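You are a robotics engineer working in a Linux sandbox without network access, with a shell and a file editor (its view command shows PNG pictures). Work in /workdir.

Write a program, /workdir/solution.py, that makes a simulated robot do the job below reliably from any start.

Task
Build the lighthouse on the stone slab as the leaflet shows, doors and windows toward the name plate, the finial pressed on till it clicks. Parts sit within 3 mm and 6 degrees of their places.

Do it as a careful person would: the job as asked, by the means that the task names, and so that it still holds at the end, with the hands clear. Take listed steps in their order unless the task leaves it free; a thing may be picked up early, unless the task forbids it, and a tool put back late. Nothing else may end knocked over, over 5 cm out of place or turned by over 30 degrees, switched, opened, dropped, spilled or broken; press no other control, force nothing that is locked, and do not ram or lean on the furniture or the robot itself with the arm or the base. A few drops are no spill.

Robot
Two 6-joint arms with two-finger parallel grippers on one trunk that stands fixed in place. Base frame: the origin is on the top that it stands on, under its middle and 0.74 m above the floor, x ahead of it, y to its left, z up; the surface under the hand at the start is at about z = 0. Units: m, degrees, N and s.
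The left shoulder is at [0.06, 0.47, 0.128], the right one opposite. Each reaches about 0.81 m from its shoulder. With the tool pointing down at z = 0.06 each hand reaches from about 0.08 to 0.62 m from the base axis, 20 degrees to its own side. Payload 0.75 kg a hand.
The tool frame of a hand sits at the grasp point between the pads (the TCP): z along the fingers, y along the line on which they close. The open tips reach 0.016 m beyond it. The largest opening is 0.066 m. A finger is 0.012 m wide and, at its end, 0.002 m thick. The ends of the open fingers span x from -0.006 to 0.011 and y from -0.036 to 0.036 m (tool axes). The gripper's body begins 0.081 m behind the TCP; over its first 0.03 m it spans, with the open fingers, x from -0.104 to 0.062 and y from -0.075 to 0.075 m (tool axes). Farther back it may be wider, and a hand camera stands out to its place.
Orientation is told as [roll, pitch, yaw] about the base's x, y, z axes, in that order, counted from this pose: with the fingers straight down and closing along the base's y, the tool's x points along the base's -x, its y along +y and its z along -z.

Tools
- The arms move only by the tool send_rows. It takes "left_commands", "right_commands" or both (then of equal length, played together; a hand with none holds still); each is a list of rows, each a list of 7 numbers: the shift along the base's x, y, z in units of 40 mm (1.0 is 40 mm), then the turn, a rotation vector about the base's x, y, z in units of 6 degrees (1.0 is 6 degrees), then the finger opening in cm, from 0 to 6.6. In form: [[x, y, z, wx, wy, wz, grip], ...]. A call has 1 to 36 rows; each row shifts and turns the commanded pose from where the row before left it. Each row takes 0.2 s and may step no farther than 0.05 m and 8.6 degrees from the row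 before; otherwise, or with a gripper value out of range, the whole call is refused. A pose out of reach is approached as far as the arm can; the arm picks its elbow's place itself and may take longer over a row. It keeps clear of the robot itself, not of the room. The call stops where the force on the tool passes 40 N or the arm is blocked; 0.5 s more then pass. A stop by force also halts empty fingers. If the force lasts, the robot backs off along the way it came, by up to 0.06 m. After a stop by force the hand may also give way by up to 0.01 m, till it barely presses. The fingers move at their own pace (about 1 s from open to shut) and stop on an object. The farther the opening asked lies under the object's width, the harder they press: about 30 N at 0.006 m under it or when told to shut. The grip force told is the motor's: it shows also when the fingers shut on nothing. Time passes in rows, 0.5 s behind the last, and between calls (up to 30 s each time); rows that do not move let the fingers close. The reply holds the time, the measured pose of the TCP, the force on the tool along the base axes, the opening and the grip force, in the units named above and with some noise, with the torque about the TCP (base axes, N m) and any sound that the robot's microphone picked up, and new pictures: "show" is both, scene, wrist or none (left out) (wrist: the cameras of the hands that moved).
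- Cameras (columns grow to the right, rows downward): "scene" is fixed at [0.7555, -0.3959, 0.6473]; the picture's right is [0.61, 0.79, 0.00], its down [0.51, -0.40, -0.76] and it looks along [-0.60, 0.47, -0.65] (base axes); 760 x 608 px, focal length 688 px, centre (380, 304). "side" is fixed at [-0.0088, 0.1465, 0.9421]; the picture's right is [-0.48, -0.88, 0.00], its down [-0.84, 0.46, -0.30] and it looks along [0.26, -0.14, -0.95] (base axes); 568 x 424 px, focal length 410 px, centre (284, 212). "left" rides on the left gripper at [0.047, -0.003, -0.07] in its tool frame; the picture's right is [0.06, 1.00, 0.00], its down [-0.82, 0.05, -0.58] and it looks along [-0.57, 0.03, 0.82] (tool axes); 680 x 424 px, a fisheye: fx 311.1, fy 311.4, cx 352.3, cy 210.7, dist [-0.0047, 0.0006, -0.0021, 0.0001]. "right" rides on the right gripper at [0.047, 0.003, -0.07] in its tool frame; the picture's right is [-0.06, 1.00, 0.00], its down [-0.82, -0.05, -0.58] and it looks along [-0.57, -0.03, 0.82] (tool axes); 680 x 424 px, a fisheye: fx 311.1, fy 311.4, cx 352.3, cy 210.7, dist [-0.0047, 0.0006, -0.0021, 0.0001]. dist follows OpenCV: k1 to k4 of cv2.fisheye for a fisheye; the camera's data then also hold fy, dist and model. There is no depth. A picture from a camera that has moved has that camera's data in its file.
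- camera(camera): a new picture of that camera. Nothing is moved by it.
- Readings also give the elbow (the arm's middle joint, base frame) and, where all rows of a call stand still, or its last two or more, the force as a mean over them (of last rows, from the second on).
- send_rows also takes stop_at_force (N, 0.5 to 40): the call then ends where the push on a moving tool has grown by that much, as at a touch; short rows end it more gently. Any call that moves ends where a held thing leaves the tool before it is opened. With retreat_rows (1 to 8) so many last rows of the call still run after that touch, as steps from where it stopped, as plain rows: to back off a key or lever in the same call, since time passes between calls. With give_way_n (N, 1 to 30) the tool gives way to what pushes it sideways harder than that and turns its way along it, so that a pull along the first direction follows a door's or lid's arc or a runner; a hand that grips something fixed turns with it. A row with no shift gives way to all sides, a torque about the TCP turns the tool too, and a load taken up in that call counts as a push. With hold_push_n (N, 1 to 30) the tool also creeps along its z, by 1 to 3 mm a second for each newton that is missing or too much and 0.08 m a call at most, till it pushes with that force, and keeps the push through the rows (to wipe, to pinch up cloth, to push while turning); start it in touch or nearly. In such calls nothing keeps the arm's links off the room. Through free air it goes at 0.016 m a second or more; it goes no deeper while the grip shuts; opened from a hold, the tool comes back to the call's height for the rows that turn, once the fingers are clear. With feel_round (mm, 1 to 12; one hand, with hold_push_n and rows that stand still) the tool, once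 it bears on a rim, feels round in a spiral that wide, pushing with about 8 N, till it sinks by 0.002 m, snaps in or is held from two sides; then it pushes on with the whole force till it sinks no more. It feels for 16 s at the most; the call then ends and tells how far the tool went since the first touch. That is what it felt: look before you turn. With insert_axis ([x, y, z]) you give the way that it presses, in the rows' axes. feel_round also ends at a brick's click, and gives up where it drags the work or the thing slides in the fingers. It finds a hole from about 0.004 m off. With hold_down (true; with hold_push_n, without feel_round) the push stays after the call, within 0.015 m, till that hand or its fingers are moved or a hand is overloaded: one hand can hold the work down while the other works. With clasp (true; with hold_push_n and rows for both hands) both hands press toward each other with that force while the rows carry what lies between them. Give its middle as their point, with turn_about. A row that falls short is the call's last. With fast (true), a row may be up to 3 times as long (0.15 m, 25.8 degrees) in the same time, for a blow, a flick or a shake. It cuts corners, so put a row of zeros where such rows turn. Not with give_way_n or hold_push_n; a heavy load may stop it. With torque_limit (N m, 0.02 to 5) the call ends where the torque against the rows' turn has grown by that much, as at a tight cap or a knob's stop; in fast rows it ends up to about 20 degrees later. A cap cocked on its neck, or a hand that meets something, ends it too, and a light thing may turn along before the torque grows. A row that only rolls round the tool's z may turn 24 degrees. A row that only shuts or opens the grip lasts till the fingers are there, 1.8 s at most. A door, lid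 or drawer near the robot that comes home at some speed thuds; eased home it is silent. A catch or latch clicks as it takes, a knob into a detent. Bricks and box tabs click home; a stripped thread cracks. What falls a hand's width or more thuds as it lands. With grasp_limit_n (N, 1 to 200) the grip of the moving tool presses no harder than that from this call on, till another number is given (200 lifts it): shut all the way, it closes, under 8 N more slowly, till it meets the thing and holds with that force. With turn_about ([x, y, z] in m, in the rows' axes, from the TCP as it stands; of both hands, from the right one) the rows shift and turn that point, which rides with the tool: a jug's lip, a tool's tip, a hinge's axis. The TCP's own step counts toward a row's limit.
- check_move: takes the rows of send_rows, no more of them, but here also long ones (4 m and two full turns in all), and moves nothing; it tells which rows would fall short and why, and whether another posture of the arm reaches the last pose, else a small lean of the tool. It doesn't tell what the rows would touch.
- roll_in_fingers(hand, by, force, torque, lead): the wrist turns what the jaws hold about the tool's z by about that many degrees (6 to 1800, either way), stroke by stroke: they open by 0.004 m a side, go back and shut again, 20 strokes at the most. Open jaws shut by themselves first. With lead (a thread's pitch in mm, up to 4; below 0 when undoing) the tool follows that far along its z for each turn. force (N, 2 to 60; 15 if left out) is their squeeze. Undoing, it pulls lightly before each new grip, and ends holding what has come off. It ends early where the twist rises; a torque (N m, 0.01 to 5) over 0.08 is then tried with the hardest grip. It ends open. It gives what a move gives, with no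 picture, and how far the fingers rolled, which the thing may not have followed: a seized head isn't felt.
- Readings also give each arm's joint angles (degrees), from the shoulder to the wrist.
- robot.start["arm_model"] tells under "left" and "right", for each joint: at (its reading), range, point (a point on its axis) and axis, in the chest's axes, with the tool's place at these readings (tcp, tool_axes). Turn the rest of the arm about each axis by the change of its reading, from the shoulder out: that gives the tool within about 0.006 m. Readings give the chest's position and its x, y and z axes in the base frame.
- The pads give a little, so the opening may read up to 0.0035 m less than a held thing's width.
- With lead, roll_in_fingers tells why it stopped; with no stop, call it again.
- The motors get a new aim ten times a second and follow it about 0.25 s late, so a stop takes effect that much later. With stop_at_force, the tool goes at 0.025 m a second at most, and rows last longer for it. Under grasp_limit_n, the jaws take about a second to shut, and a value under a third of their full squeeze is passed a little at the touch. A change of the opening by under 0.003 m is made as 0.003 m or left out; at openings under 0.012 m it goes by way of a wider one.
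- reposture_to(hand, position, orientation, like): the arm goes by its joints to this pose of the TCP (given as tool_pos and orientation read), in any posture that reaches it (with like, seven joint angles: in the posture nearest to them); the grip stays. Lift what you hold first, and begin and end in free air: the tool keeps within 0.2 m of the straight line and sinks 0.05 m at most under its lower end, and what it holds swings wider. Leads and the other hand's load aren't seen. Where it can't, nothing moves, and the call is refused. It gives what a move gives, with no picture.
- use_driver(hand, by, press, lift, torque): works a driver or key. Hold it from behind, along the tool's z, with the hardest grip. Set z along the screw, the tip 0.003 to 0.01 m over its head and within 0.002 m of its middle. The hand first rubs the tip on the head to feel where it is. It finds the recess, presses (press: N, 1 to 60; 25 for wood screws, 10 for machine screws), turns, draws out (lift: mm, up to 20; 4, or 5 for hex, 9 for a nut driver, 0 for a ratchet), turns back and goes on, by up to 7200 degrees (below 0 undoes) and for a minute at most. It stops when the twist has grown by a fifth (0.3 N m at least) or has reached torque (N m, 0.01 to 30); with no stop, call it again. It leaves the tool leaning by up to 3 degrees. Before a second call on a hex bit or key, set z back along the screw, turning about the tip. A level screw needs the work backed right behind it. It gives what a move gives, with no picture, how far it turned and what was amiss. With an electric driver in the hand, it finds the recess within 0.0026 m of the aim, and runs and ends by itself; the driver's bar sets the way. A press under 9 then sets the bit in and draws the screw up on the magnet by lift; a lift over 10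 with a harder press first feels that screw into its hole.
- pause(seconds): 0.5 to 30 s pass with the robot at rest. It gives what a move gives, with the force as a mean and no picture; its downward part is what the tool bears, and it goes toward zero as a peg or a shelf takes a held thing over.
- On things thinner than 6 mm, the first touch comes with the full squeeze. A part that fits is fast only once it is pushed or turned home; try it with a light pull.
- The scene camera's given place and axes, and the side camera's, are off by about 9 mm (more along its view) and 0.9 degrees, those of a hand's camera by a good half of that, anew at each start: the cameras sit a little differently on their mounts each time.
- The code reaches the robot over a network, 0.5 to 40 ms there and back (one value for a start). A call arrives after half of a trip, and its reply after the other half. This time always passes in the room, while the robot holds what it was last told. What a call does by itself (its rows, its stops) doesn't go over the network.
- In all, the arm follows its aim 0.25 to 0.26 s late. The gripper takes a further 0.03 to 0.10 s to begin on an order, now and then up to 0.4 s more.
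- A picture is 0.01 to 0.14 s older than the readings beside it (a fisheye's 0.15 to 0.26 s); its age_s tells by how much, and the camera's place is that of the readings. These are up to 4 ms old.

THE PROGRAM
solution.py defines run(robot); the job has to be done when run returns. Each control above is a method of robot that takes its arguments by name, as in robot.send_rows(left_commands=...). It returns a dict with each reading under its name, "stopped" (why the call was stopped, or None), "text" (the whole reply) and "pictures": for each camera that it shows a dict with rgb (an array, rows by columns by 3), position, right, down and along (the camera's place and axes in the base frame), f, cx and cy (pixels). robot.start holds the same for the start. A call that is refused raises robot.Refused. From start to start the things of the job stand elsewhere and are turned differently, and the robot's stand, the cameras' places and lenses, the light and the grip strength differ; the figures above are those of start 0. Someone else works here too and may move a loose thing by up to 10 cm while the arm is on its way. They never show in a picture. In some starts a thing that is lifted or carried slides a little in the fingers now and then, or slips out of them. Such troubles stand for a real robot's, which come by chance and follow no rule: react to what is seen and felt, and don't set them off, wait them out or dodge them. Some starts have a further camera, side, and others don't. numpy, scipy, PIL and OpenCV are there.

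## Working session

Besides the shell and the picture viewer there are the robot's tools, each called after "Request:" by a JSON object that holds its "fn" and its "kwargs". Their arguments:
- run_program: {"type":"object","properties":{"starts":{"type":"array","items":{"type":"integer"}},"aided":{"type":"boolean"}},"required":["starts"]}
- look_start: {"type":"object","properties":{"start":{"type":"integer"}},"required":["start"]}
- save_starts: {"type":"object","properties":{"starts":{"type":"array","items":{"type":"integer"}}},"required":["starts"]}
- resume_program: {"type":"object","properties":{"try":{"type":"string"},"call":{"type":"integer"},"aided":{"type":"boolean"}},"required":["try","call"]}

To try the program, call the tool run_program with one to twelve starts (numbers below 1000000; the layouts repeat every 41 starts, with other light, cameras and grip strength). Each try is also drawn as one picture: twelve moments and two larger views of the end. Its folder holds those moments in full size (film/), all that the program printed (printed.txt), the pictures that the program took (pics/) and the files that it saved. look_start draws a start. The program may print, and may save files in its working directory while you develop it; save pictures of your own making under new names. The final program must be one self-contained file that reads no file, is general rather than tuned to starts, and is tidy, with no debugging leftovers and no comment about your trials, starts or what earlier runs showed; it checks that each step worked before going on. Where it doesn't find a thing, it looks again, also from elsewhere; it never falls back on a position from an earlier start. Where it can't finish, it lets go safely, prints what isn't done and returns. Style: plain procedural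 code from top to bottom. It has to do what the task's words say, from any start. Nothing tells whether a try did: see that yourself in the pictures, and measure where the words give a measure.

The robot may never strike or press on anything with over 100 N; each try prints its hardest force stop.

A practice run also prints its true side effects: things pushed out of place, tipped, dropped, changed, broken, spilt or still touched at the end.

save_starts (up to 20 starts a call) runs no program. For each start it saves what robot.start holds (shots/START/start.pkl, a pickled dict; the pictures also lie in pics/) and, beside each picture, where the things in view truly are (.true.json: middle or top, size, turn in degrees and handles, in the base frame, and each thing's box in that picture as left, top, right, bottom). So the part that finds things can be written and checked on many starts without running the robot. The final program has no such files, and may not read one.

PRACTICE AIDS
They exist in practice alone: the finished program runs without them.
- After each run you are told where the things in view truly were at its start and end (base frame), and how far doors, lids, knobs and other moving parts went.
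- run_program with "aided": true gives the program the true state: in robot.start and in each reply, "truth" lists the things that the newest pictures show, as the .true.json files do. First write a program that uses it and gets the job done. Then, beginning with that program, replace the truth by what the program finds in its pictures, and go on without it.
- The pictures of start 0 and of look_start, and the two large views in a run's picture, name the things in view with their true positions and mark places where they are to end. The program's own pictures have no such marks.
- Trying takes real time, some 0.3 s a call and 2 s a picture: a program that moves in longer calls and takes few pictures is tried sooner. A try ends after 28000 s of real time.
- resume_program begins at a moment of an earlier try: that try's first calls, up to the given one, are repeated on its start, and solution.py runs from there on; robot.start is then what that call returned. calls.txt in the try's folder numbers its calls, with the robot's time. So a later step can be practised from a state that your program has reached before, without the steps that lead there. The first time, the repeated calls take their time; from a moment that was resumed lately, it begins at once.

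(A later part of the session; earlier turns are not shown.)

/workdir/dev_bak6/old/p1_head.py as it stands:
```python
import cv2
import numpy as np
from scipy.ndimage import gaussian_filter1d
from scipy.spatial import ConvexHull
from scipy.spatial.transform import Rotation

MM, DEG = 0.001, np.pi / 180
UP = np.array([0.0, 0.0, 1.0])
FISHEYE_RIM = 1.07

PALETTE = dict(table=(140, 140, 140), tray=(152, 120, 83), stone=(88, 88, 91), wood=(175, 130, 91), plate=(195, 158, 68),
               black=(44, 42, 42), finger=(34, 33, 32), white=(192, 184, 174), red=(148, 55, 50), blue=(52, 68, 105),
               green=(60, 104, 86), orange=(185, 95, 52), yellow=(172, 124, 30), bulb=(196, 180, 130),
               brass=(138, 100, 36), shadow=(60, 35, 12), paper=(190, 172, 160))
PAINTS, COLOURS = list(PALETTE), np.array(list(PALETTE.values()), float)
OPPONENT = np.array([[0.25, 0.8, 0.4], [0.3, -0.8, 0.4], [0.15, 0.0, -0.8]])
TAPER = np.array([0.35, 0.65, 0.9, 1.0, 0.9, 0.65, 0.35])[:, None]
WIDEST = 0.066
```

```bash
cd /workdir && ls && wc -l dev/p*.py && cat dev/p1_head.py dev/p5_arm.py
```

```text
dev
dev_bak3
dev_bak4
dev_bak5
dev_bak6
lib0.py
log.txt
pics
runs
shots
solution.py
start0
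v
   32 dev/p1_head.py
  251 dev/p2_vision.py
  135 dev/p3_fit.py
   94 dev/p4_models.py
   80 dev/p5_arm.py
  128 dev/p6_world.py
  214 dev/p7_motion.py
  349 dev/p8_search.py
  414 dev/p9_task.py
   10 dev/plot.py
   26 dev/probe_base.py
 1733 total
from functools import lru_cache

import cv2
import numpy as np
from scipy.ndimage import gaussian_filter1d
from scipy.optimize import differential_evolution
from scipy.spatial import ConvexHull
from scipy.spatial.transform import Rotation

MM, DEG = 0.001, np.pi / 180
UP = np.array([0.0, 0.0, 1.0])
FISHEYE_RIM = 1.07

PALETTE = dict(table=(140, 140, 140), tray=(152, 120, 83), stone=(88, 88, 91), wood=(175, 130, 91), plate=(195, 158, 68),
               black=(44, 42, 42), finger=(34, 33, 32), white=(192, 184, 174), red=(148, 55, 50), blue=(52, 68, 105),
               green=(60, 104, 86), orange=(185, 95, 52), yellow=(172, 124, 30), bulb=(196, 180, 130),
               brass=(138, 100, 36), mirror=(118, 77, 20), shadow=(60, 35, 12), paper=(179, 171, 168),
               glass=(147, 130, 110), haze=(163, 167, 145), smoke=(118, 112, 95), rim=(125, 77, 25), glint=(134, 109, 74))
PAINTS, COLOURS = list(PALETTE), np.array(list(PALETTE.values()), float)
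OPPONENT = np.array([[0.25, 0.8, 0.4], [0.3, -0.8, 0.4], [0.15, 0.0, -0.8]])
TAPER = np.array([0.35, 0.65, 0.9, 1.0, 0.9, 0.65, 0.35])[:, None]
SHARP_STEP, SHADOW_STEP = np.array([0.002, 0.057, 0.416, 0.804, 0.416, 0.057, 0.002]), 0.48
WIDEST = 0.066
PAD, TIP = np.array([(2.5, 0, 8), (2.9, 0, 15.8)]) * MM
JOINT_ERROR = np.array([1.5, 1.5, 1.5, 3.0, 2.0, 3.0]) * DEG
DRIFT = (1.0 * MM, 0.25 * DEG)
NUDGE = np.array([1.2 * MM, 1.2 * MM, 0.1 * MM, 0, 0, 0.5 * DEG])
SLIP = np.array([3 * MM, 0.8 * MM, 3 * MM, 3 * DEG, 7 * DEG, 3 * DEG])
ASKEW = [6 * MM] * 3 + [12 * DEG] * 3
SLIDES = ((0, 0), (6, 0), (2, 14), (2, -14), (12, 0), (-5, 0), (7, 14), (7, -14), (3, 30), (3, -30))
ENOUGH, SURE = 0.16, 0.45
HIGH, LEAN, SQUEEZE = 0.31, 32 * DEG, 15


# ---------------------------------------------------------------- the arms' geometry

def about(axis, angle):
    c, s = np.cos(angle), np.sin(angle)
    return np.array({"y": [[c, 0, s], [0, 1, 0], [-s, 0, c]], "z": [[c, -s, 0], [s, c, 0], [0, 0, 1]]}[axis])


def tool_axes(azimuth, tilt):
    """Fingers that close level and lean from straight down toward azimuth, with the camera under them."""
    return about("z", azimuth) @ about("y", np.pi - tilt)


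def read_tool(reply, side):
    turn = Rotation.from_euler("xyz", reply[side + "_orientation"], degrees=True).as_matrix()
    return pose(reply[side + "_tool_pos"], turn @ tool_axes(0, 0))


def make_arm(start, side):
    """An arm's links and limits from the robot's model of it, and its state at the start."""
    model = start["arm_model"][side]
    shoulder, elbow, wrist = np.array(model["point"])[[1, 3, 5]]
    upper = elbow - shoulder
    limits = np.radians(np.array(model["range"])[[0, 1, 3, 4, 5, 6]])
    crook = np.arctan2(np.hypot(*upper[:2]) * np.sign(upper[:2] @ (wrist - shoulder)[:2]), upper[2]) - model["at"][1] * DEG
    limits[1:3] += [[crook], [-crook]]
    arm = dict(side=side, shoulder=shoulder + start["chest position"], limits=limits,
               links=np.linalg.norm([upper, wrist - elbow, model["tcp"] - wrist], axis=1),
               tool=read_tool(start, side), width=start[side + "_grip_width"], opening=WIDEST)
    arm.update(q=joints_for(arm, arm["tool"]), command=arm["tool"], T=arm["tool"], offsets=np.zeros(6), holds=None, parked=False)
    return arm


def chain(arm, q):
    """The tool's pose for joint angles q, and each joint's place and axis."""
    R, p, places, axes = np.eye(3), arm["shoulder"], [], []
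    for axis, angle, length in zip("zyyzyz", q, (0, arm["links"][0], 0, arm["links"][1], 0, arm["links"][2])):
        places.append(p), axes.append(R[:, "xyz".index(axis)])
        R = R @ about(axis, angle)
        p = p + length * R[:, 2]
    return pose(p, R), np.array(places), np.array(axes)


def tool_at(arm, q):
    return chain(arm, q)[0]


def jacobian(arm, q):
    T, places, axes = chain(arm, q)
    return np.c_[np.cross(axes, T[:3, 3] - places), axes].T


def joints_for(arm, T):
    """Joint angles (elbow up, wrist bent down) for a pose of the tool; out of reach, the elbow comes out straight."""
    upper, fore, hand = arm["links"]
    x, y, z = T[:3, 3] - hand * T[:3, 2] - arm["shoulder"]
    elbow = np.arccos(np.clip((x * x + y * y + z * z - upper ** 2 - fore ** 2) / (2 * upper * fore), -1, 1))
    lift = np.arctan2(np.hypot(x, y), z) - np.arctan2(fore * np.sin(elbow), upper + fore * np.cos(elbow))
    R = (about("z", np.arctan2(y, x)) @ about("y", lift + elbow)).T @ T[:3, :3]
    return np.array([np.arctan2(y, x), lift, elbow, np.arctan2(R[1, 2], R[0, 2]), np.arccos(np.clip(R[2, 2], -1, 1)),
                     np.arctan2(R[2, 1], -R[2, 0])])


def true_joints(arm, T):
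    """The motors' angles that put the hand truly at T, by what the pictures have shown of the arm's errors."""
    return joints_for(arm, T @ inverse(arm["T"]) @ tool_at(arm, arm["q"] + arm["offsets"])) - arm["offsets"]


def true_tool(arm, q):
    return tool_at(arm, q + arm["offsets"]) @ inverse(tool_at(arm, arm["q"] + arm["offsets"])) @ arm["T"]


def within_limits(arm, q, margin):
    return q.clip(arm["limits"][:, 0] + margin, arm["limits"][:, 1] - margin)


def joint_room(arm, q):
    """How far the joints are from their ends, from a straight elbow and from a straight wrist."""
    return min((q - arm["limits"][:, 0]).min(), (arm["limits"][:, 1] - q).min(), q[2] - 14 * DEG, q[4] - 12 * DEG)
```

```bash
cd /workdir && cat dev/p7_motion.py
```

```text
# ---------------------------------------------------------------- keeping clear of things

def surface_points(form, spacing):
    """Points along a shape's edges."""
    return np.vstack([outline(form, eye, spacing)[0] for eye in ([9.0, 0, 0], [0, 9.0, 0])[:1 + ("profile" in form["solids"][0])]])


@lru_cache(64)
def hand_points(width):
    """Points that stand for the gripper, in the tool's frame, and the room that each needs."""
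    body = shape(box(-35, 35, -75, 75, -108, -81, "finger"), box(-12, 12, -75, 75, -108, -81, "finger"),
                 box(20, 63, -13, 13, -92, -68, "finger"), box(-104, -25, -32, 32, -140, -93, "finger"),
                 box(-28, 28, -30, 30, -230, -108, "finger"))
    points = np.vstack([surface_points(jaws(width), 4 * MM), surface_points(jaws(width, True), 12 * MM), surface_points(body, 14 * MM)])
    return points, np.clip(1 * MM + 0.07 * (16 * MM - points[:, 2]), 0, 15 * MM)


def hand_and_load(arm):
    points, room = hand_points(arm["width"])
    if arm["holds"] is None:
        return points, room
    load = apply(inverse(arm["T"]) @ arm["holds"]["T"], surface_points(arm["holds"]["shape"], 10 * MM))
    return np.vstack([points, load]), np.r_[room, [3 * MM] * len(load)]


def clearance(points, room, obstacles):
    """The least distance of the points from the table and the obstacles, beyond the room that they need."""
    least = (points[:, 2] - room).min()
    for body in obstacles:
        local = apply(inverse(body["T"]), points)
        near = np.maximum(body["shape"]["low"] - local, local - body["shape"]["high"]).max(1) - room < min(least, 0.04)
        for solid in body["shape"]["solids"] if near.any() else ():
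            p, planes = local[near], solid.get("planes", solid.get("hull"))
            if "profile" in solid:
                p = np.c_[np.hypot(*(p - solid["at"])[:, :2].T), p[:, 2]]
            least = min(least, ((p @ planes[:, :-1].T + planes[:, -1]).max(1) - room[near]).min())
    return min(least, 0.04)


def arm_clearance(arm, q, hand, obstacles):
    """The clearance of the hand's points and the forearm with the joints at q."""
    elbow, wrist = chain(arm, q + arm["offsets"])[1][[2, 4]]
    points = np.vstack([apply(true_tool(arm, q), hand[0]), np.linspace(elbow, wrist, 10)])
    return clearance(points, np.r_[hand[1], [0.045] * 10], obstacles + [TRUNK, dict(TRUNK, T=pose(arm["shoulder"] - 0.85 * UP))])


def ease(arm, stations, hand, obstacles):
    """How comfortably the hand can be at these poses, up to 2; far below zero, it can't."""
    joints = [true_joints(arm, T) for T in stations]
    room = min(joint_room(arm, q) for q in joints)
    clear = np.array([arm_clearance(arm, q, hand, obstacles) if room > 0 else -1 for q in joints])
    return -9 if clear.min() < 0 else np.sqrt(min(room / (25 * DEG), 1)) + np.sqrt((clear / (10 * MM)).clip(0, 1)).mean()


# ---------------------------------------------------------------- moving

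def send(world, arm, commands, **options):
    """Lead the hand through these commanded poses, in rows of a size that the robot takes. Tells whether all rows ran."""
    rows = []
    for T in commands:
        step = difference(T, arm["command"]) / np.repeat([0.04, 6 * DEG], 3)
        count = int(max(np.linalg.norm(step[:3]) / 1.2, np.linalg.norm(step[3:]) / 1.4)) + 1
        rows += [[*(step / count).tolist(), arm["opening"] * 100]] * count
        arm["command"] = T
    for first in range(0, len(rows), 36):
        reply = world["robot"].send_rows(**{arm["side"] + "_commands": rows[first:first + 36]}, show="none", **options)
        take_readings(world, reply)
        arm["bumped"] = bool(reply["stopped"])
        if arm["bumped"] or "as far as the arm can" in reply["text"]:
            arm["command"] = arm["tool"]
            return False
    return True


def sag(arm, T):
    """How far the hand may hang below its command at this pose."""
    return 0.056 * max(0, np.hypot(*(T[:3, 3] - arm["shoulder"])[:2]) - 0.2)


def lift(world, arm, height, aside=(0, 0)):
    """Raise the hand by at least this height, slowly at first."""
    slack = max(0, sag(arm, arm["tool"]) + (arm["tool"] - arm["command"])[2, 3])
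    send(world, arm, [pose(np.r_[aside, height + slack] * share) @ arm["command"] for share in (0.2, 0.4, 0.65, 1)])
    loosen(world)


def lifted_joints(arm, T, level):
    """Joints for the hand lifted from T to this level, as far as they go, and drawn in toward the shoulder if need be."""
    inward = unit((arm["shoulder"] - T[:3, 3]) * [1, 1, 0])
    for pull in np.arange(0, 0.26, 0.02) if level > T[2, 3] else ():
        q = within_limits(arm, true_joints(arm, pose(pull * inward + (level - T[2, 3]) * UP) @ T), 7 * DEG)
        if joint_room(arm, q) > 0 and q[2] > 25 * DEG:
            return q
    return true_joints(arm, T)


def joint_path(stations):
    path = []
    for a, b in zip(stations, stations[1:]):
        count = int(np.abs(b - a) @ [0.6, 0.6, 0.45, 0.2, 0.3, 0.25] / 0.04) + 1
        path += list(a + np.outer(np.arange(1, count + 1) / count, b - a))
    return path


def route(arm, start, goal, hand, obstacles):
    """The lowest way between two poses in free air that keeps the hand clear of everything: by how much it is too narrow,
    and the joint angles along it."""
    first, last = true_joints(arm, start), true_joints(arm, goal)
    wanted, best = min(22 * MM, *[arm_clearance(arm, q, hand, obstacles) - 3 * MM for q in (first, last)]), None
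    for level in np.arange(min(start[2, 3], goal[2, 3], 0.4), 0.42, 0.03):
        rise, fall = lifted_joints(arm, start, level), lifted_joints(arm, goal, level)
        path = joint_path([first, rise, rise, fall, fall, last])
        room = min(arm_clearance(arm, q, hand, obstacles) for q in path)
        if best is None or room > best[0] + MM:
            best = room, path
        if room >= wanted:
            break
    return min(wanted, 8 * MM) - best[0], best[1]


def propped(arm, q):
    """The command that makes up for the sag in this posture, without stretching the arm much further."""
    J, rise = jacobian(arm, q), np.r_[sag(arm, tool_at(arm, q)) * UP, 0, 0, 0]
    return tool_at(arm, within_limits(arm, q + J.T @ np.linalg.solve(J @ J.T + 0.002 * np.eye(6), rise), 3 * DEG))


def travel(world, arm, goal):
    """Move the hand and its load to a pose in free air, unless there is no way. Tells whether it got there."""
    loosen(world)
    for _ in range(3):
        lack, path = route(arm, arm["T"], goal, hand_and_load(arm), known_things(world, [arm["holds"]]))
        if lack > 15 * MM:
            return False
        arm["parked"] = False
        if send(world, arm, [propped(arm, q) for q in path]) or arm["bumped"]:
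            break
    error = (arm["T"] - goal)[:3, 3]
    if error[2] > 12 * MM and np.hypot(*error[:2]) < 20 * MM and not arm["bumped"]:
        send(world, arm, [raised(arm["command"], 4 * MM - error[2])])
    return np.linalg.norm((goal - arm["T"])[:3, 3]) < 30 * MM


def park(world, arm):
    if not arm["parked"]:
        arm["parked"] = travel(world, arm, pose((0.34, 0.9 * arm["shoulder"][1], HIGH + 0.01), tool_axes(0, 0)))


def take_turn(world, arm):
    """Get the other arm out of this one's way."""
    for other in world["arms"].values():
        if other is not arm:
            park(world, other)


def steer(world, arm, body, error):
    """Correct the command by what the hand or its load is off; turns too small for the motors to follow are left out."""
    turn = error[3:] * (np.linalg.norm(error[3:]) > 0.6 * DEG)
    step = np.r_[error[:3] + np.cross(turn, (arm["T"] - body["T"])[:3, 3]), turn]
    shares = np.linspace(0, 1, int(np.linalg.norm(step[:3]) / (12 * MM)) + 2)[1:]
    return send(world, arm, [nudged(arm["command"], step * share) for share in shares])


def sink(world, arm, body, goal, sideways, height):
    """Bring the hand, or what it holds, down to a pose close by in ever smaller steps, correcting the command by the
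    readings. It keeps from going back up, since the joints' friction throws it sideways when it does.
    Tells whether it got near."""
    slack = 0
    for _ in range(14):
        error, before = difference(goal, body["T"]), body["T"][2, 3]
        off, above = np.hypot(*error[:2]), -error[2]
        if slack > 16 * MM or (off < sideways and abs(above) < height and np.linalg.norm(error[3:]) < 1.5 * DEG):
            break
        drop = 0.7 * above if above < -height else max(0, min(0.8 * above, above - 2 * off + sideways))
        if not steer(world, arm, body, np.r_[error[:2] * (0.7 if off < 4 * MM else 0.95), -drop, 0.8 * error[3:]]):
            return False
        slack = max(0, slack + drop - (before - body["T"][2, 3]))
    return np.linalg.norm(difference(goal, body["T"])[:3]) < sideways + height + 1.5 * MM


def lower(world, arm, part, goal, depth):
    """Let a part down to a pose in small steps, slowest just over the rim of a seat of this depth, till it is there or
    something bears it. What is left of the push is slight."""
    slack = 0
    for _ in range(30):
        error, before = difference(goal, part["T"]), part["T"][2, 3]
        gap = -error[2] - depth
        if slack > 5.5 * MM or -error[2] < 0.5 * MM:
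            break
        drop = 0.4 * MM if gap > 0 and np.hypot(*error[:2]) > 0.3 * MM + 0.15 * gap else 1.5 * MM if gap > -MM else 2.5 * MM
        drop = min(drop, 0.5 * MM - error[2])
        if not steer(world, arm, part, np.r_[error[:2] * (0.6 if gap > -MM else 0.3), -drop, 0, 0, 0]):
            break
        slack = max(0, slack + drop - (before - part["T"][2, 3])) * (gap < 2 * MM)
    if slack > 4 * MM:
        send(world, arm, [raised(arm["command"], slack - 3 * MM)])


def set_fingers(world, arm, opening, **options):
    arm["opening"] = float(np.clip(opening, 0, WIDEST))
    send(world, arm, [arm["command"]] * 2, **options)


def open_wide(world, arm):
    """Open the fingers all the way, for the camera's sake, if there is room."""
    if arm["opening"] < WIDEST and arm_clearance(arm, arm["q"], hand_points(WIDEST), known_things(world)) > 0:
        set_fingers(world, arm, WIDEST)


def camera_pose(arm, point, distance, azimuth, slant):
    """The hand's pose from which its camera sees a point, slant degrees off the plumb line."""
    R = tool_axes(azimuth, slant - 35 * DEG)
    return pose(point - R @ (arm["mount"][:3, 3] + distance * arm["mount"][:3, 2]), R)
```

```bash
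cd /workdir && cat dev/p9_task.py
```

```text
# ---------------------------------------------------------------- planning a part's way

def step_of(base, spot, level, depth, grip, turns=0, clear=None):
    return dict(base=base, seat=pose(np.array([*spot, level]) * MM), depth=depth * MM, grip=grip * MM, turns=turns,
                clear=(clear or depth) * MM)


# What each part stands on, where and how high, how deep it fits, how high it is gripped, and in how many turns it looks right.
STEPS = {
    "cottage": step_of("slab", SQUARE_PAD, 24, 7.4, 21, turns=1),
    "roof": step_of("cottage", (0, 0), 24.2, 7.8, 18, turns=2),
    "life ring": step_of("slab", BOLLARD, 24, 22, 12),
    "door drum": step_of("slab", ROUND_PAD, 24, 7.4, 25, turns=1),
    "wide red drum": step_of("door drum", (0, 0), 36.2, 7.8, 25),
    "window drum": step_of("wide red drum", (0, 0), 36.2, 7.8, 25, turns=1),
    "narrow red drum": step_of("window drum", (0, 0), 36.2, 7.8, 25),
    "gallery": step_of("narrow red drum", (0, 0), 36.2, 7.8, 13),
    "lamp": step_of("gallery", (0, 0), 12.7, 8.1, 20),
    "lantern": step_of("gallery", (0, 0), 12.7, 8.1, 25, clear=27),
    "dome": step_of("lantern", (0, 0), 28.4, 7.1, 14),
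    "finial": step_of("dome", (0, 0), 26.6, 6.5, 12),
}


def base_of(world, part):
    return world["things"][STEPS[part["name"]]["base"]]


def seat_of(world, part, yaw):
    """The pose that a part is to have, turned as near to this yaw as it may be."""
    step, base = STEPS[part["name"]], base_of(world, part)
    if step["turns"]:
        front = yaw_of((base if step["turns"] == 2 else world["things"]["slab"])["T"])
        yaw = yaw + wrap(front - yaw, 2 * np.pi / step["turns"])
    return upright(*apply(base["T"], step["seat"][:3, 3]), yaw)


def misfit(world, part):
    """The step that would take a part to its seat."""
    return difference(seat_of(world, part, yaw_of(part["T"])), part["T"])


def is_seated(world, part):
    error = misfit(world, part)
    return np.hypot(*error[:2]) < 2.5 * MM and abs(error[2]) < 2.5 * MM and np.hypot(*error[3:5]) < 4 * DEG and abs(error[5]) < 4 * DEG


def seats_for(world, part):
    return [seat_of(world, part, yaw) for yaw in np.linspace(0, 2 * np.pi, STEPS[part["name"]]["turns"] or 24, endpoint=False)]


def rests_for(world, part, toppled=(0, 0, 0)):
    """For a few free spots on the trays and the slab, wide and near ones first, the poses in which a part may rest there."""
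    cell, spots = 4 * MM, []
    grid = np.stack(np.meshgrid(*[np.arange(-30, 31) * cell] * 2, [0]), -1).reshape(-1, 3)
    things = known_things(world, [part] * is_held(world, part))
    for ground in (thing for thing in things if thing["name"] in GROUNDS):
        points, eye = apply(ground["T"], grid + GROUNDS[ground["name"]] * UP), ground["T"][:3, 3] + 5 * UP
        bare = np.abs(cast(things, eye, unit(points - eye))[0] - np.linalg.norm(points - eye, axis=1)) < MM
        room = cv2.distanceTransform(np.uint8(bare).reshape(61, 61), cv2.DIST_L2, 5).ravel() * cell
        for _ in range(3):
            spots += [(room.max(), points[room.argmax()])] * bool(room.max() > 0.4 * size_of(part) + cell)
            room = room * (np.linalg.norm(points - points[room.argmax()], axis=1) > 60 * MM)
    spots.sort(key=lambda spot: 0.1 * np.linalg.norm(spot[1] - middle(part)) - min(spot[0], 45 * MM))
    return [[pose(spot) @ way for way in attitudes(part, toppled, range(0, 360, 15 if any(toppled) else 30))] for _, spot in spots]


def backed_off(T):
    return raised(T @ pose(-30 * MM * UP), 20 * MM)


def closing_lines(part):
    """The directions over the table in which the fingers can shut squarely on a part as it rests."""
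    x, y, z = part["T"][:3, :3].T
    if is_round(part) and abs(z[2]) > 0.99:
        return np.arctan2(x[1], x[0]) + np.arange(0, 360, 15) * DEG
    lines = [np.cross(UP, z)] + [z] * (part["name"] in ("lamp", "finial")) if is_round(part) else [x, y]
    steepest = min(abs(line[2]) for line in lines) + 0.15
    return [np.arctan2(line[1], line[0]) + turn for line in lines for turn in (0, np.pi) if abs(line[2]) < steepest]


def grips_for(part, shifts):
    """Ways to take a part as it rests, with the fingertips off the ground and the pads shifted along their width by each of
    these distances: the tool's pose and the width between the pads."""
    points, centre = apply(part["T"], surface_points(part["shape"], 3 * MM)), apply(part["T"], STEPS[part["name"]]["grip"] * UP)
    tips = surface_points(jaws(0), 2 * MM)
    for tilt in range(0, 51, 10) if stands(part) else range(-45, 51, 5):
        for line in closing_lines(part):
            axes = tool_axes(line + 90 * DEG, tilt * DEG)
            across = (points - centre) @ axes[:, 1]
            for shift in shifts if np.ptp(across) < WIDEST - 4 * MM else ():
                T = pose(centre + axes @ ([shift, (across.max() + across.min()) / 2, 0] - PAD), axes)
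                yield raised(T, max(0, points[:, 2].min() + 2 * MM - apply(T, tips)[:, 2].min())), np.ptp(across)


def comfort(arm, T, height, hand, obstacles, lean, weight):
    """How well the hand gets down to a pose from this height and away again; it is best with the fingers at this lean."""
    tilt = np.arctan2(-T[2, 0], -T[2, 2])
    if abs(tilt) > 70 * DEG:
        return -9
    return ease(arm, [T, raised(T, 8 * MM), raised(T, height), backed_off(T)], hand, obstacles) + 1 - weight * abs(tilt - lean)


def best_goal(arm, part, grip, goals, hand, obstacles, tried):
    """The best of these poses to bring a part to with this grip, and its merit. tried keeps what has been worked out."""
    options = [(-9, None)]
    for goal in goals:
        T = goal @ grip
        key = goal[:3, 3].round(3).tobytes(), np.round(12 * T[:3, :3]).astype(int).tobytes()
        if key not in tried:
            tried[key] = comfort(arm, T, STEPS[part["name"]]["clear"] + 15 * MM, hand, obstacles, LEAN, 0.7)
        options.append((tried[key] - 0.02 * abs(yaw_of(goal @ inverse(part["T"]))), goal))
    return max(options, key=lambda option: option[0])


def picks_for(world, part, tight=False):
    """The hands and grips that can take a part, best first; those like one that has failed rank lower.
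    In a tight spot the fingers open less and may graze what is beside the part."""
    obstacles, picks = known_things(world, [part]), []
    for T, width in grips_for(part, (-3 * MM, 0, 3 * MM) if tight else (0,)):
        opening = min(WIDEST, round(width + (5 if tight else 10) * MM, 3))
        points, room = hand_points(opening)
        hand = points, room - 2 * MM * tight
        trust = 0.8 ** sum(np.linalg.norm(difference(T, missed) * np.repeat([20, 1], 3)) < 0.5 for missed in part["missed"])
        picks += [dict(merit=trust * comfort(arm, T, 22 * MM, hand, obstacles, LEAN, 0.35 * (not tight)), arm=arm, hand=hand,
                       grip=inverse(part["T"]) @ T, width=width, opening=opening) for arm in world["arms"].values()]
    return sorted((pick for pick in picks if pick["merit"] > 0), key=lambda pick: -pick["merit"])


def plan_for(world, part, picks, goals):
    """The best of these picks, with the best of these poses to bring the part to as its goal. None if there is no way."""
    obstacles, best = known_things(world, [part]), dict(merit=0)
    tried, blocked = {side: {} for side in world["arms"]}, dict.fromkeys(world["arms"], 0)
    for pick in picks:
        arm, grip = pick["arm"], pick["grip"]
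        if pick["merit"] < best["merit"] - 3:
            break
        place, goal = best_goal(arm, part, grip, goals, pick["hand"], obstacles, tried[arm["side"]])
        if place > 0 and pick["merit"] + place > best["merit"] and blocked[arm["side"]] < 6:
            if route(arm, raised(part["T"] @ grip, 30 * MM), raised(goal @ grip, 30 * MM), pick["hand"], obstacles)[0] > 3 * MM:
                blocked[arm["side"]] += 1
            else:
                best = dict(pick, merit=pick["merit"] + place, goal=goal)
    return best if best["merit"] else None


def next_move(world, part):
    """A plan to bring a part to its seat or else to where a hand can take it on; one that is upside down is laid on its side
    first. None if no hand can take it."""
    seats, sides = seats_for(world, part), [turn for turn in TOPPLED[part["name"]] if sum(turn) < 100 and not stands(part)]
    for tight in (False, True):
        picks = picks_for(world, part, tight)
        if plan := plan_for(world, part, picks, seats):
            return dict(plan, direct=True)
        detours = []
        for goals in (goals for turn in [(0, 0, 0)] + sides for goals in rests_for(world, part, turn)):
            if plan := plan_for(world, part, picks, goals):
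                there = dict(part, T=plan["goal"])
                detours.append(dict(plan, direct=False))
                if plan_for(world, there, picks_for(world, there), seats):
                    return detours[-1]
    return max(detours, key=lambda plan: plan["merit"] + plan["goal"][2, 2], default=None)


# ---------------------------------------------------------------- taking and placing

def withdraw(world, arm):
    """Open the fingers and draw them back from what they were round."""
    arm["holds"] = None
    set_fingers(world, arm, max(arm["opening"], arm["width"] + 10 * MM))
    away = difference(backed_off(arm["T"]), arm["T"])
    lift(world, arm, away[2] - 8 * MM, away[:2])
    open_wide(world, arm)


def close_on(world, part, plan):
    """Bring the fingers round a part, looking twice on the way, and shut them. Tells whether they hold it."""
    arm, grip, planned = plan["arm"], plan["grip"], part["T"]
    take_turn(world, arm)
    if ease(arm, [backed_off(planned @ grip)], hand_points(arm["width"]), known_things(world)) < 0:
        set_fingers(world, arm, plan["opening"])
    arrived = travel(world, arm, backed_off(planned @ grip))
    look(world, arm, part)
    moved = difference(part["T"], planned)
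    part["missed"] += [planned @ grip] * (not arrived)
    if not arrived or not part["score"] or np.linalg.norm(moved[:3]) > 15 * MM or np.linalg.norm(moved[3:]) > 12 * DEG:
        return False
    set_fingers(world, arm, plan["opening"])
    sink(world, arm, arm, raised(part["T"] @ grip, 22 * MM), 2 * MM, 4 * MM)
    look(world, arm)
    if part["score"] and sink(world, arm, arm, part["T"] @ grip, 0.8 * MM, 1 * MM):
        set_fingers(world, arm, 0, grasp_limit_n=SQUEEZE)
        if -6.5 * MM < arm["width"] - plan["width"] < 3 * MM:
            held, centre = inverse(arm["T"]) @ part["T"], STEPS[part["name"]]["grip"] * UP
            held[1, 3] += (apply(inverse(grip), centre) - apply(held, centre))[1]
            attach(world, part, arm, held, [1 * MM] * 3 + [2 * DEG] * 2 + [DEG])
            arm.update(holds=part, held_width=arm["width"])
            return True
        arm["opening"] = plan["opening"]
    part.update(missed=part["missed"] + [planned @ grip], may="lean")
    withdraw(world, arm)
    doubt(world, part, resting(part, part["T"], 4 * MM))
    look(world, arm, part)
    return False


def seat_in_view(world, part):
    """Whether the last picture showed the slab and what is built on it as believed, with the part's seat under the part."""
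    work = [thing for thing in known_things(world) if thing["built"] or thing["name"] == "slab"]
    return (sum((thing["support"] - ENOUGH) * thing["edges"] for thing in work) > 0 and part["score"] and base_of(world, part)["score"]
            and np.linalg.norm(misfit(world, part)[:2]) < 20 * MM)


def fit_in(world, arm, part, yaw):
    """Carry the held part over its seat and let it down onto it, trying a little to the sides if it lands on the rim."""
    step = STEPS[part["name"]]
    if not travel(world, arm, raised(seat_of(world, part, yaw), step["clear"] + 22 * MM) @ inverse(part["T"]) @ arm["T"]):
        return False
    for attempt, aside in enumerate(np.array([(0, 0, 0), (0, 0, 0), (1, 0, 0), (-1, 0, 0), (0, 1, 0), (0, -1, 0)]) * 0.9 * MM):
        doubt_grip(world, arm, 0.4)
        look(world, arm)
        heights = [step["clear"] + 3 * MM] * (step["clear"] > step["depth"] and not attempt) + [step["depth"] + 7 * MM]
        for height in heights:
            if arm["holds"] is None or not seat_in_view(world, part):
                return False
            sink(world, arm, part, raised(seat_of(world, part, yaw_of(part["T"])), height), 0.8 * MM, 2 * MM)
        doubt_grip(world, arm, 0.12)
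        look(world, arm)
        if arm["holds"] is None:
            return False
        error = misfit(world, part)
        if np.hypot(*error[:2]) < 3 * MM and -error[2] > step["depth"] + MM and np.linalg.norm(error[3:]) < 3.5 * DEG:
            goal = pose(about("z", np.arctan2(-arm["T"][0, 1], arm["T"][1, 1])) @ aside) @ seat_of(world, part, yaw_of(part["T"]))
            lower(world, arm, part, goal, step["depth"])
            doubt_grip(world, arm, 0.4)
            loosen(world)
            look(world, arm)
            if -misfit(world, part)[2] < step["depth"] - 3.5 * MM:
                return True
        lift(world, arm, 14 * MM)
    return False


def see_on_seat(world, arm, part):
    """Look whether a part that the hand has left is on its seat, askew over it, or gone."""
    view, left_at = take_view(world, arm), part["T"]
    track(world, arm, view, [part])
    seat = seat_of(world, part, yaw_of(left_at))
    seat = upright(*seat[:3, 3], yaw_of(left_at))
    seated = match_from(world, arm, view, part, seat, [0.7 * MM] * 2 + [0.5 * MM] + [0.5 * DEG] * 2 + [2 * DEG])
    free = best_of(match_from(world, arm, view, part, T, [2 * MM] * 3 + [4 * DEG] * 2 + [2 * DEG]) for T in (raised(seat, 4 * MM), left_at))
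    if seated["score"] > max(0.72 * free["score"], ENOUGH):
        base = base_of(world, part)
        T = upright(*(seated["T"][:2, 3] + seat[:2, 3]) / 2, seat[2, 3], yaw_of(seated["T"]))
        attach(world, part, base, inverse(base["T"]) @ T, [0.5 * MM] * 2 + [0.2 * MM] + [0.1 * DEG] * 2 + [2 * DEG])
        part.update(score=1, faced=False)
    elif free["score"] > 1.5 * ENOUGH:
        believe(world, part, free["T"], [3 * MM] * 3 + [5 * DEG] * 3)
        part.update(score=1)
    else:
        part.update(known=False, score=0, may="lean")
    study(world, arm, view)


def set_down(world, arm, part, goal):
    """Put the held part down on level ground and see where it has come to rest."""
    for height in (45 * MM, 35 * MM):
        if travel(world, arm, raised(goal, height) @ inverse(part["T"]) @ arm["T"]):
            break
    look(world, arm)
    if arm["holds"] is not None:
        sink(world, arm, part, raised(goal, 5 * MM), 3 * MM, 2 * MM)
        lower(world, arm, part, goal, 4 * MM)
        believe(world, part, goal, resting(part, goal, 4 * MM))
    withdraw(world, arm)
    look(world, arm, part)


def carry(world, part):
    """One go at bringing a part to its seat. Where no hand can do that, or it doesn't go in, the part is put on a tray for
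    the next go. Tells whether there was any way to take it."""
    plan = next_move(world, part)
    if plan is None:
        return False
    arm, origin = plan["arm"], part["T"]
    if close_on(world, part, plan):
        lift(world, arm, 30 * MM)
        look(world, arm)
        if plan["direct"] and arm["holds"] is not None and fit_in(world, arm, part, yaw_of(plan["goal"])):
            withdraw(world, arm)
            see_on_seat(world, arm, part)
        elif arm["holds"] is not None:
            rests = sum(rests_for(world, part), [origin] * bool(origin[2, 3] < 0.035))
            merit, rest = best_goal(arm, part, inverse(part["T"]) @ arm["T"], rests, hand_points(arm["width"]), known_things(world, [part]), {})
            set_down(world, arm, part, plan["goal"] if not plan["direct"] else rest if merit > 0 else origin)
        else:
            lift(world, arm, 30 * MM)
            open_wide(world, arm)
            see_on_seat(world, arm, part)
    return True


def has_clicked(world):
    """Whether a push fit was last heard snapping in rather than popping out."""
    return world["heard"].rfind("snap") > world["heard"].rfind("pop")


def tips_on(part, axes):
    """The hand's pose, with these axes, that has the fingertips on top of a standing part."""
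    return pose(apply(part["T"], part["shape"]["high"] * UP) - axes @ TIP, axes)


def press_home(world, part):
    """Set the nearly shut fingertips on the seated finial and push it straight down till it clicks. The command leads the
    hand by what the joints give under that push, and comes back the same way. Tells whether any hand can get there."""
    hand, obstacles = hand_points(WIDEST), known_things(world, [part])
    ways = [tool_axes(azimuth * DEG, tilt * DEG) for azimuth in range(0, 360, 15) for tilt in range(0, 40, 5)]
    merit, arm, axes = max(((comfort(arm, tips_on(part, axes), 22 * MM, hand, obstacles, 0, 2), arm, axes)
                            for arm in world["arms"].values() for axes in ways), key=lambda option: option[0])
    if merit < 0:
        return False
    take_turn(world, arm)
    arrived = travel(world, arm, raised(tips_on(part, axes), 30 * MM))
    look(world, arm)
    if not arrived or not part["score"] or np.linalg.norm(difference(tips_on(part, axes), arm["T"])[:2]) > 20 * MM:
        return True
    sink(world, arm, arm, raised(tips_on(part, axes), 11 * MM), 1.5 * MM, 2 * MM)
    look(world, arm)
    set_fingers(world, arm, 5 * MM)
    if part["score"] and sink(world, arm, arm, raised(tips_on(part, axes), 2.5 * MM), 0.8 * MM, 1.5 * MM):
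        J, goal, way = jacobian(arm, arm["q"]), tips_on(part, axes), [arm["command"]]
        give = J @ J[2] / (J[2] @ J[2])
        while 0 < len(way) < 32 and arm["force"][2] < 34 and arm["T"][2, 3] > goal[2, 3] - 5 * MM and not has_clicked(world):
            step = difference(goal, arm["T"]) * [0.25, 0.25, 0, 0.3, 0.3, 0.3] - 2.5 * MM * give
            way = way + [arm["command"]] if send(world, arm, [nudged(arm["command"], step)]) else []
        send(world, arm, way[::-3] + (way[:1] or [arm["command"]]))
    lift(world, arm, 30 * MM)
    open_wide(world, arm)
    see_on_seat(world, arm, part)
    return True


# ---------------------------------------------------------------- the job

def recheck(world, parts):
    """Look from a few sides at built parts that were last missed in their places. Those that still aren't seen count as
    not built, unless they bear one that is."""
    for part in parts[::-1]:
        for turn in (60, 150, -60):
            if part["built"] and not part["score"]:
                look_at(world, middle(part), yaw_of(world["things"]["slab"]["T"]) + turn * DEG, 0.22, 55 * DEG)
        if part["built"] and not part["score"]:
            part["score"] = max((other["score"] for other in parts if other["built"] and base_of(world, other) is part), default=0)
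            part["built"] = part["known"] = bool(part["score"])


def work_on(world, part):
    """Take the next step toward a part being seen to sit right. Tells whether there was one."""
    if not (find(world, world["things"]["slab"]) and find(world, part)):
        return False
    find_front(world, part)
    if not part["score"]:
        return True
    if not is_seated(world, part):
        return carry(world, part)
    if part["name"] == "finial" and not has_clicked(world):
        return press_home(world, part)
    part["built"] = True
    return True


def build(world, parts):
    """Work on the first part that isn't built, till all are or one has had too many goes. Tells whether all are."""
    goes = dict.fromkeys(PARTS, 0)
    while part := next((part for part in parts if not part["built"]), None):
        goes[part["name"]] += 1
        if goes[part["name"]] > 10 or not work_on(world, part):
            return False
        recheck(world, parts)
    return True


def inspect(world, parts):
    """Look at the finished work from two sides. A part that isn't seen on its seat counts as not built.
    Tells whether all are built."""
    slab = world["things"]["slab"]
    for part in parts:
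        part["score"] = 1
    for turn in (50, 130):
        look_at(world, slab["T"][:3, 3] + 0.1 * UP, yaw_of(slab["T"]) + turn * DEG, 0.3, 55 * DEG)
    recheck(world, parts)
    for part in parts:
        part["built"] = part["built"] and is_seated(world, part)
    return all(part["built"] for part in parts)


def run(robot):
    world = make_world(robot)
    parts = [world["things"][name] for name in PARTS]
    try:
        survey(world)
        for name in SEARCH_ORDER:
            find(world, world["things"][name], everywhere=False)
        for _ in range(2):
            if not build(world, parts) or inspect(world, parts):
                break
    except robot.Refused as refusal:
        print("The robot refused a move:", refusal)
    for arm in world["arms"].values():
        park(world, arm)
    undone = [part["name"] for part in parts if not part["built"]]
    print("Not done: " + ", ".join(undone) if undone else "The lighthouse is built and the finial has clicked.")
```

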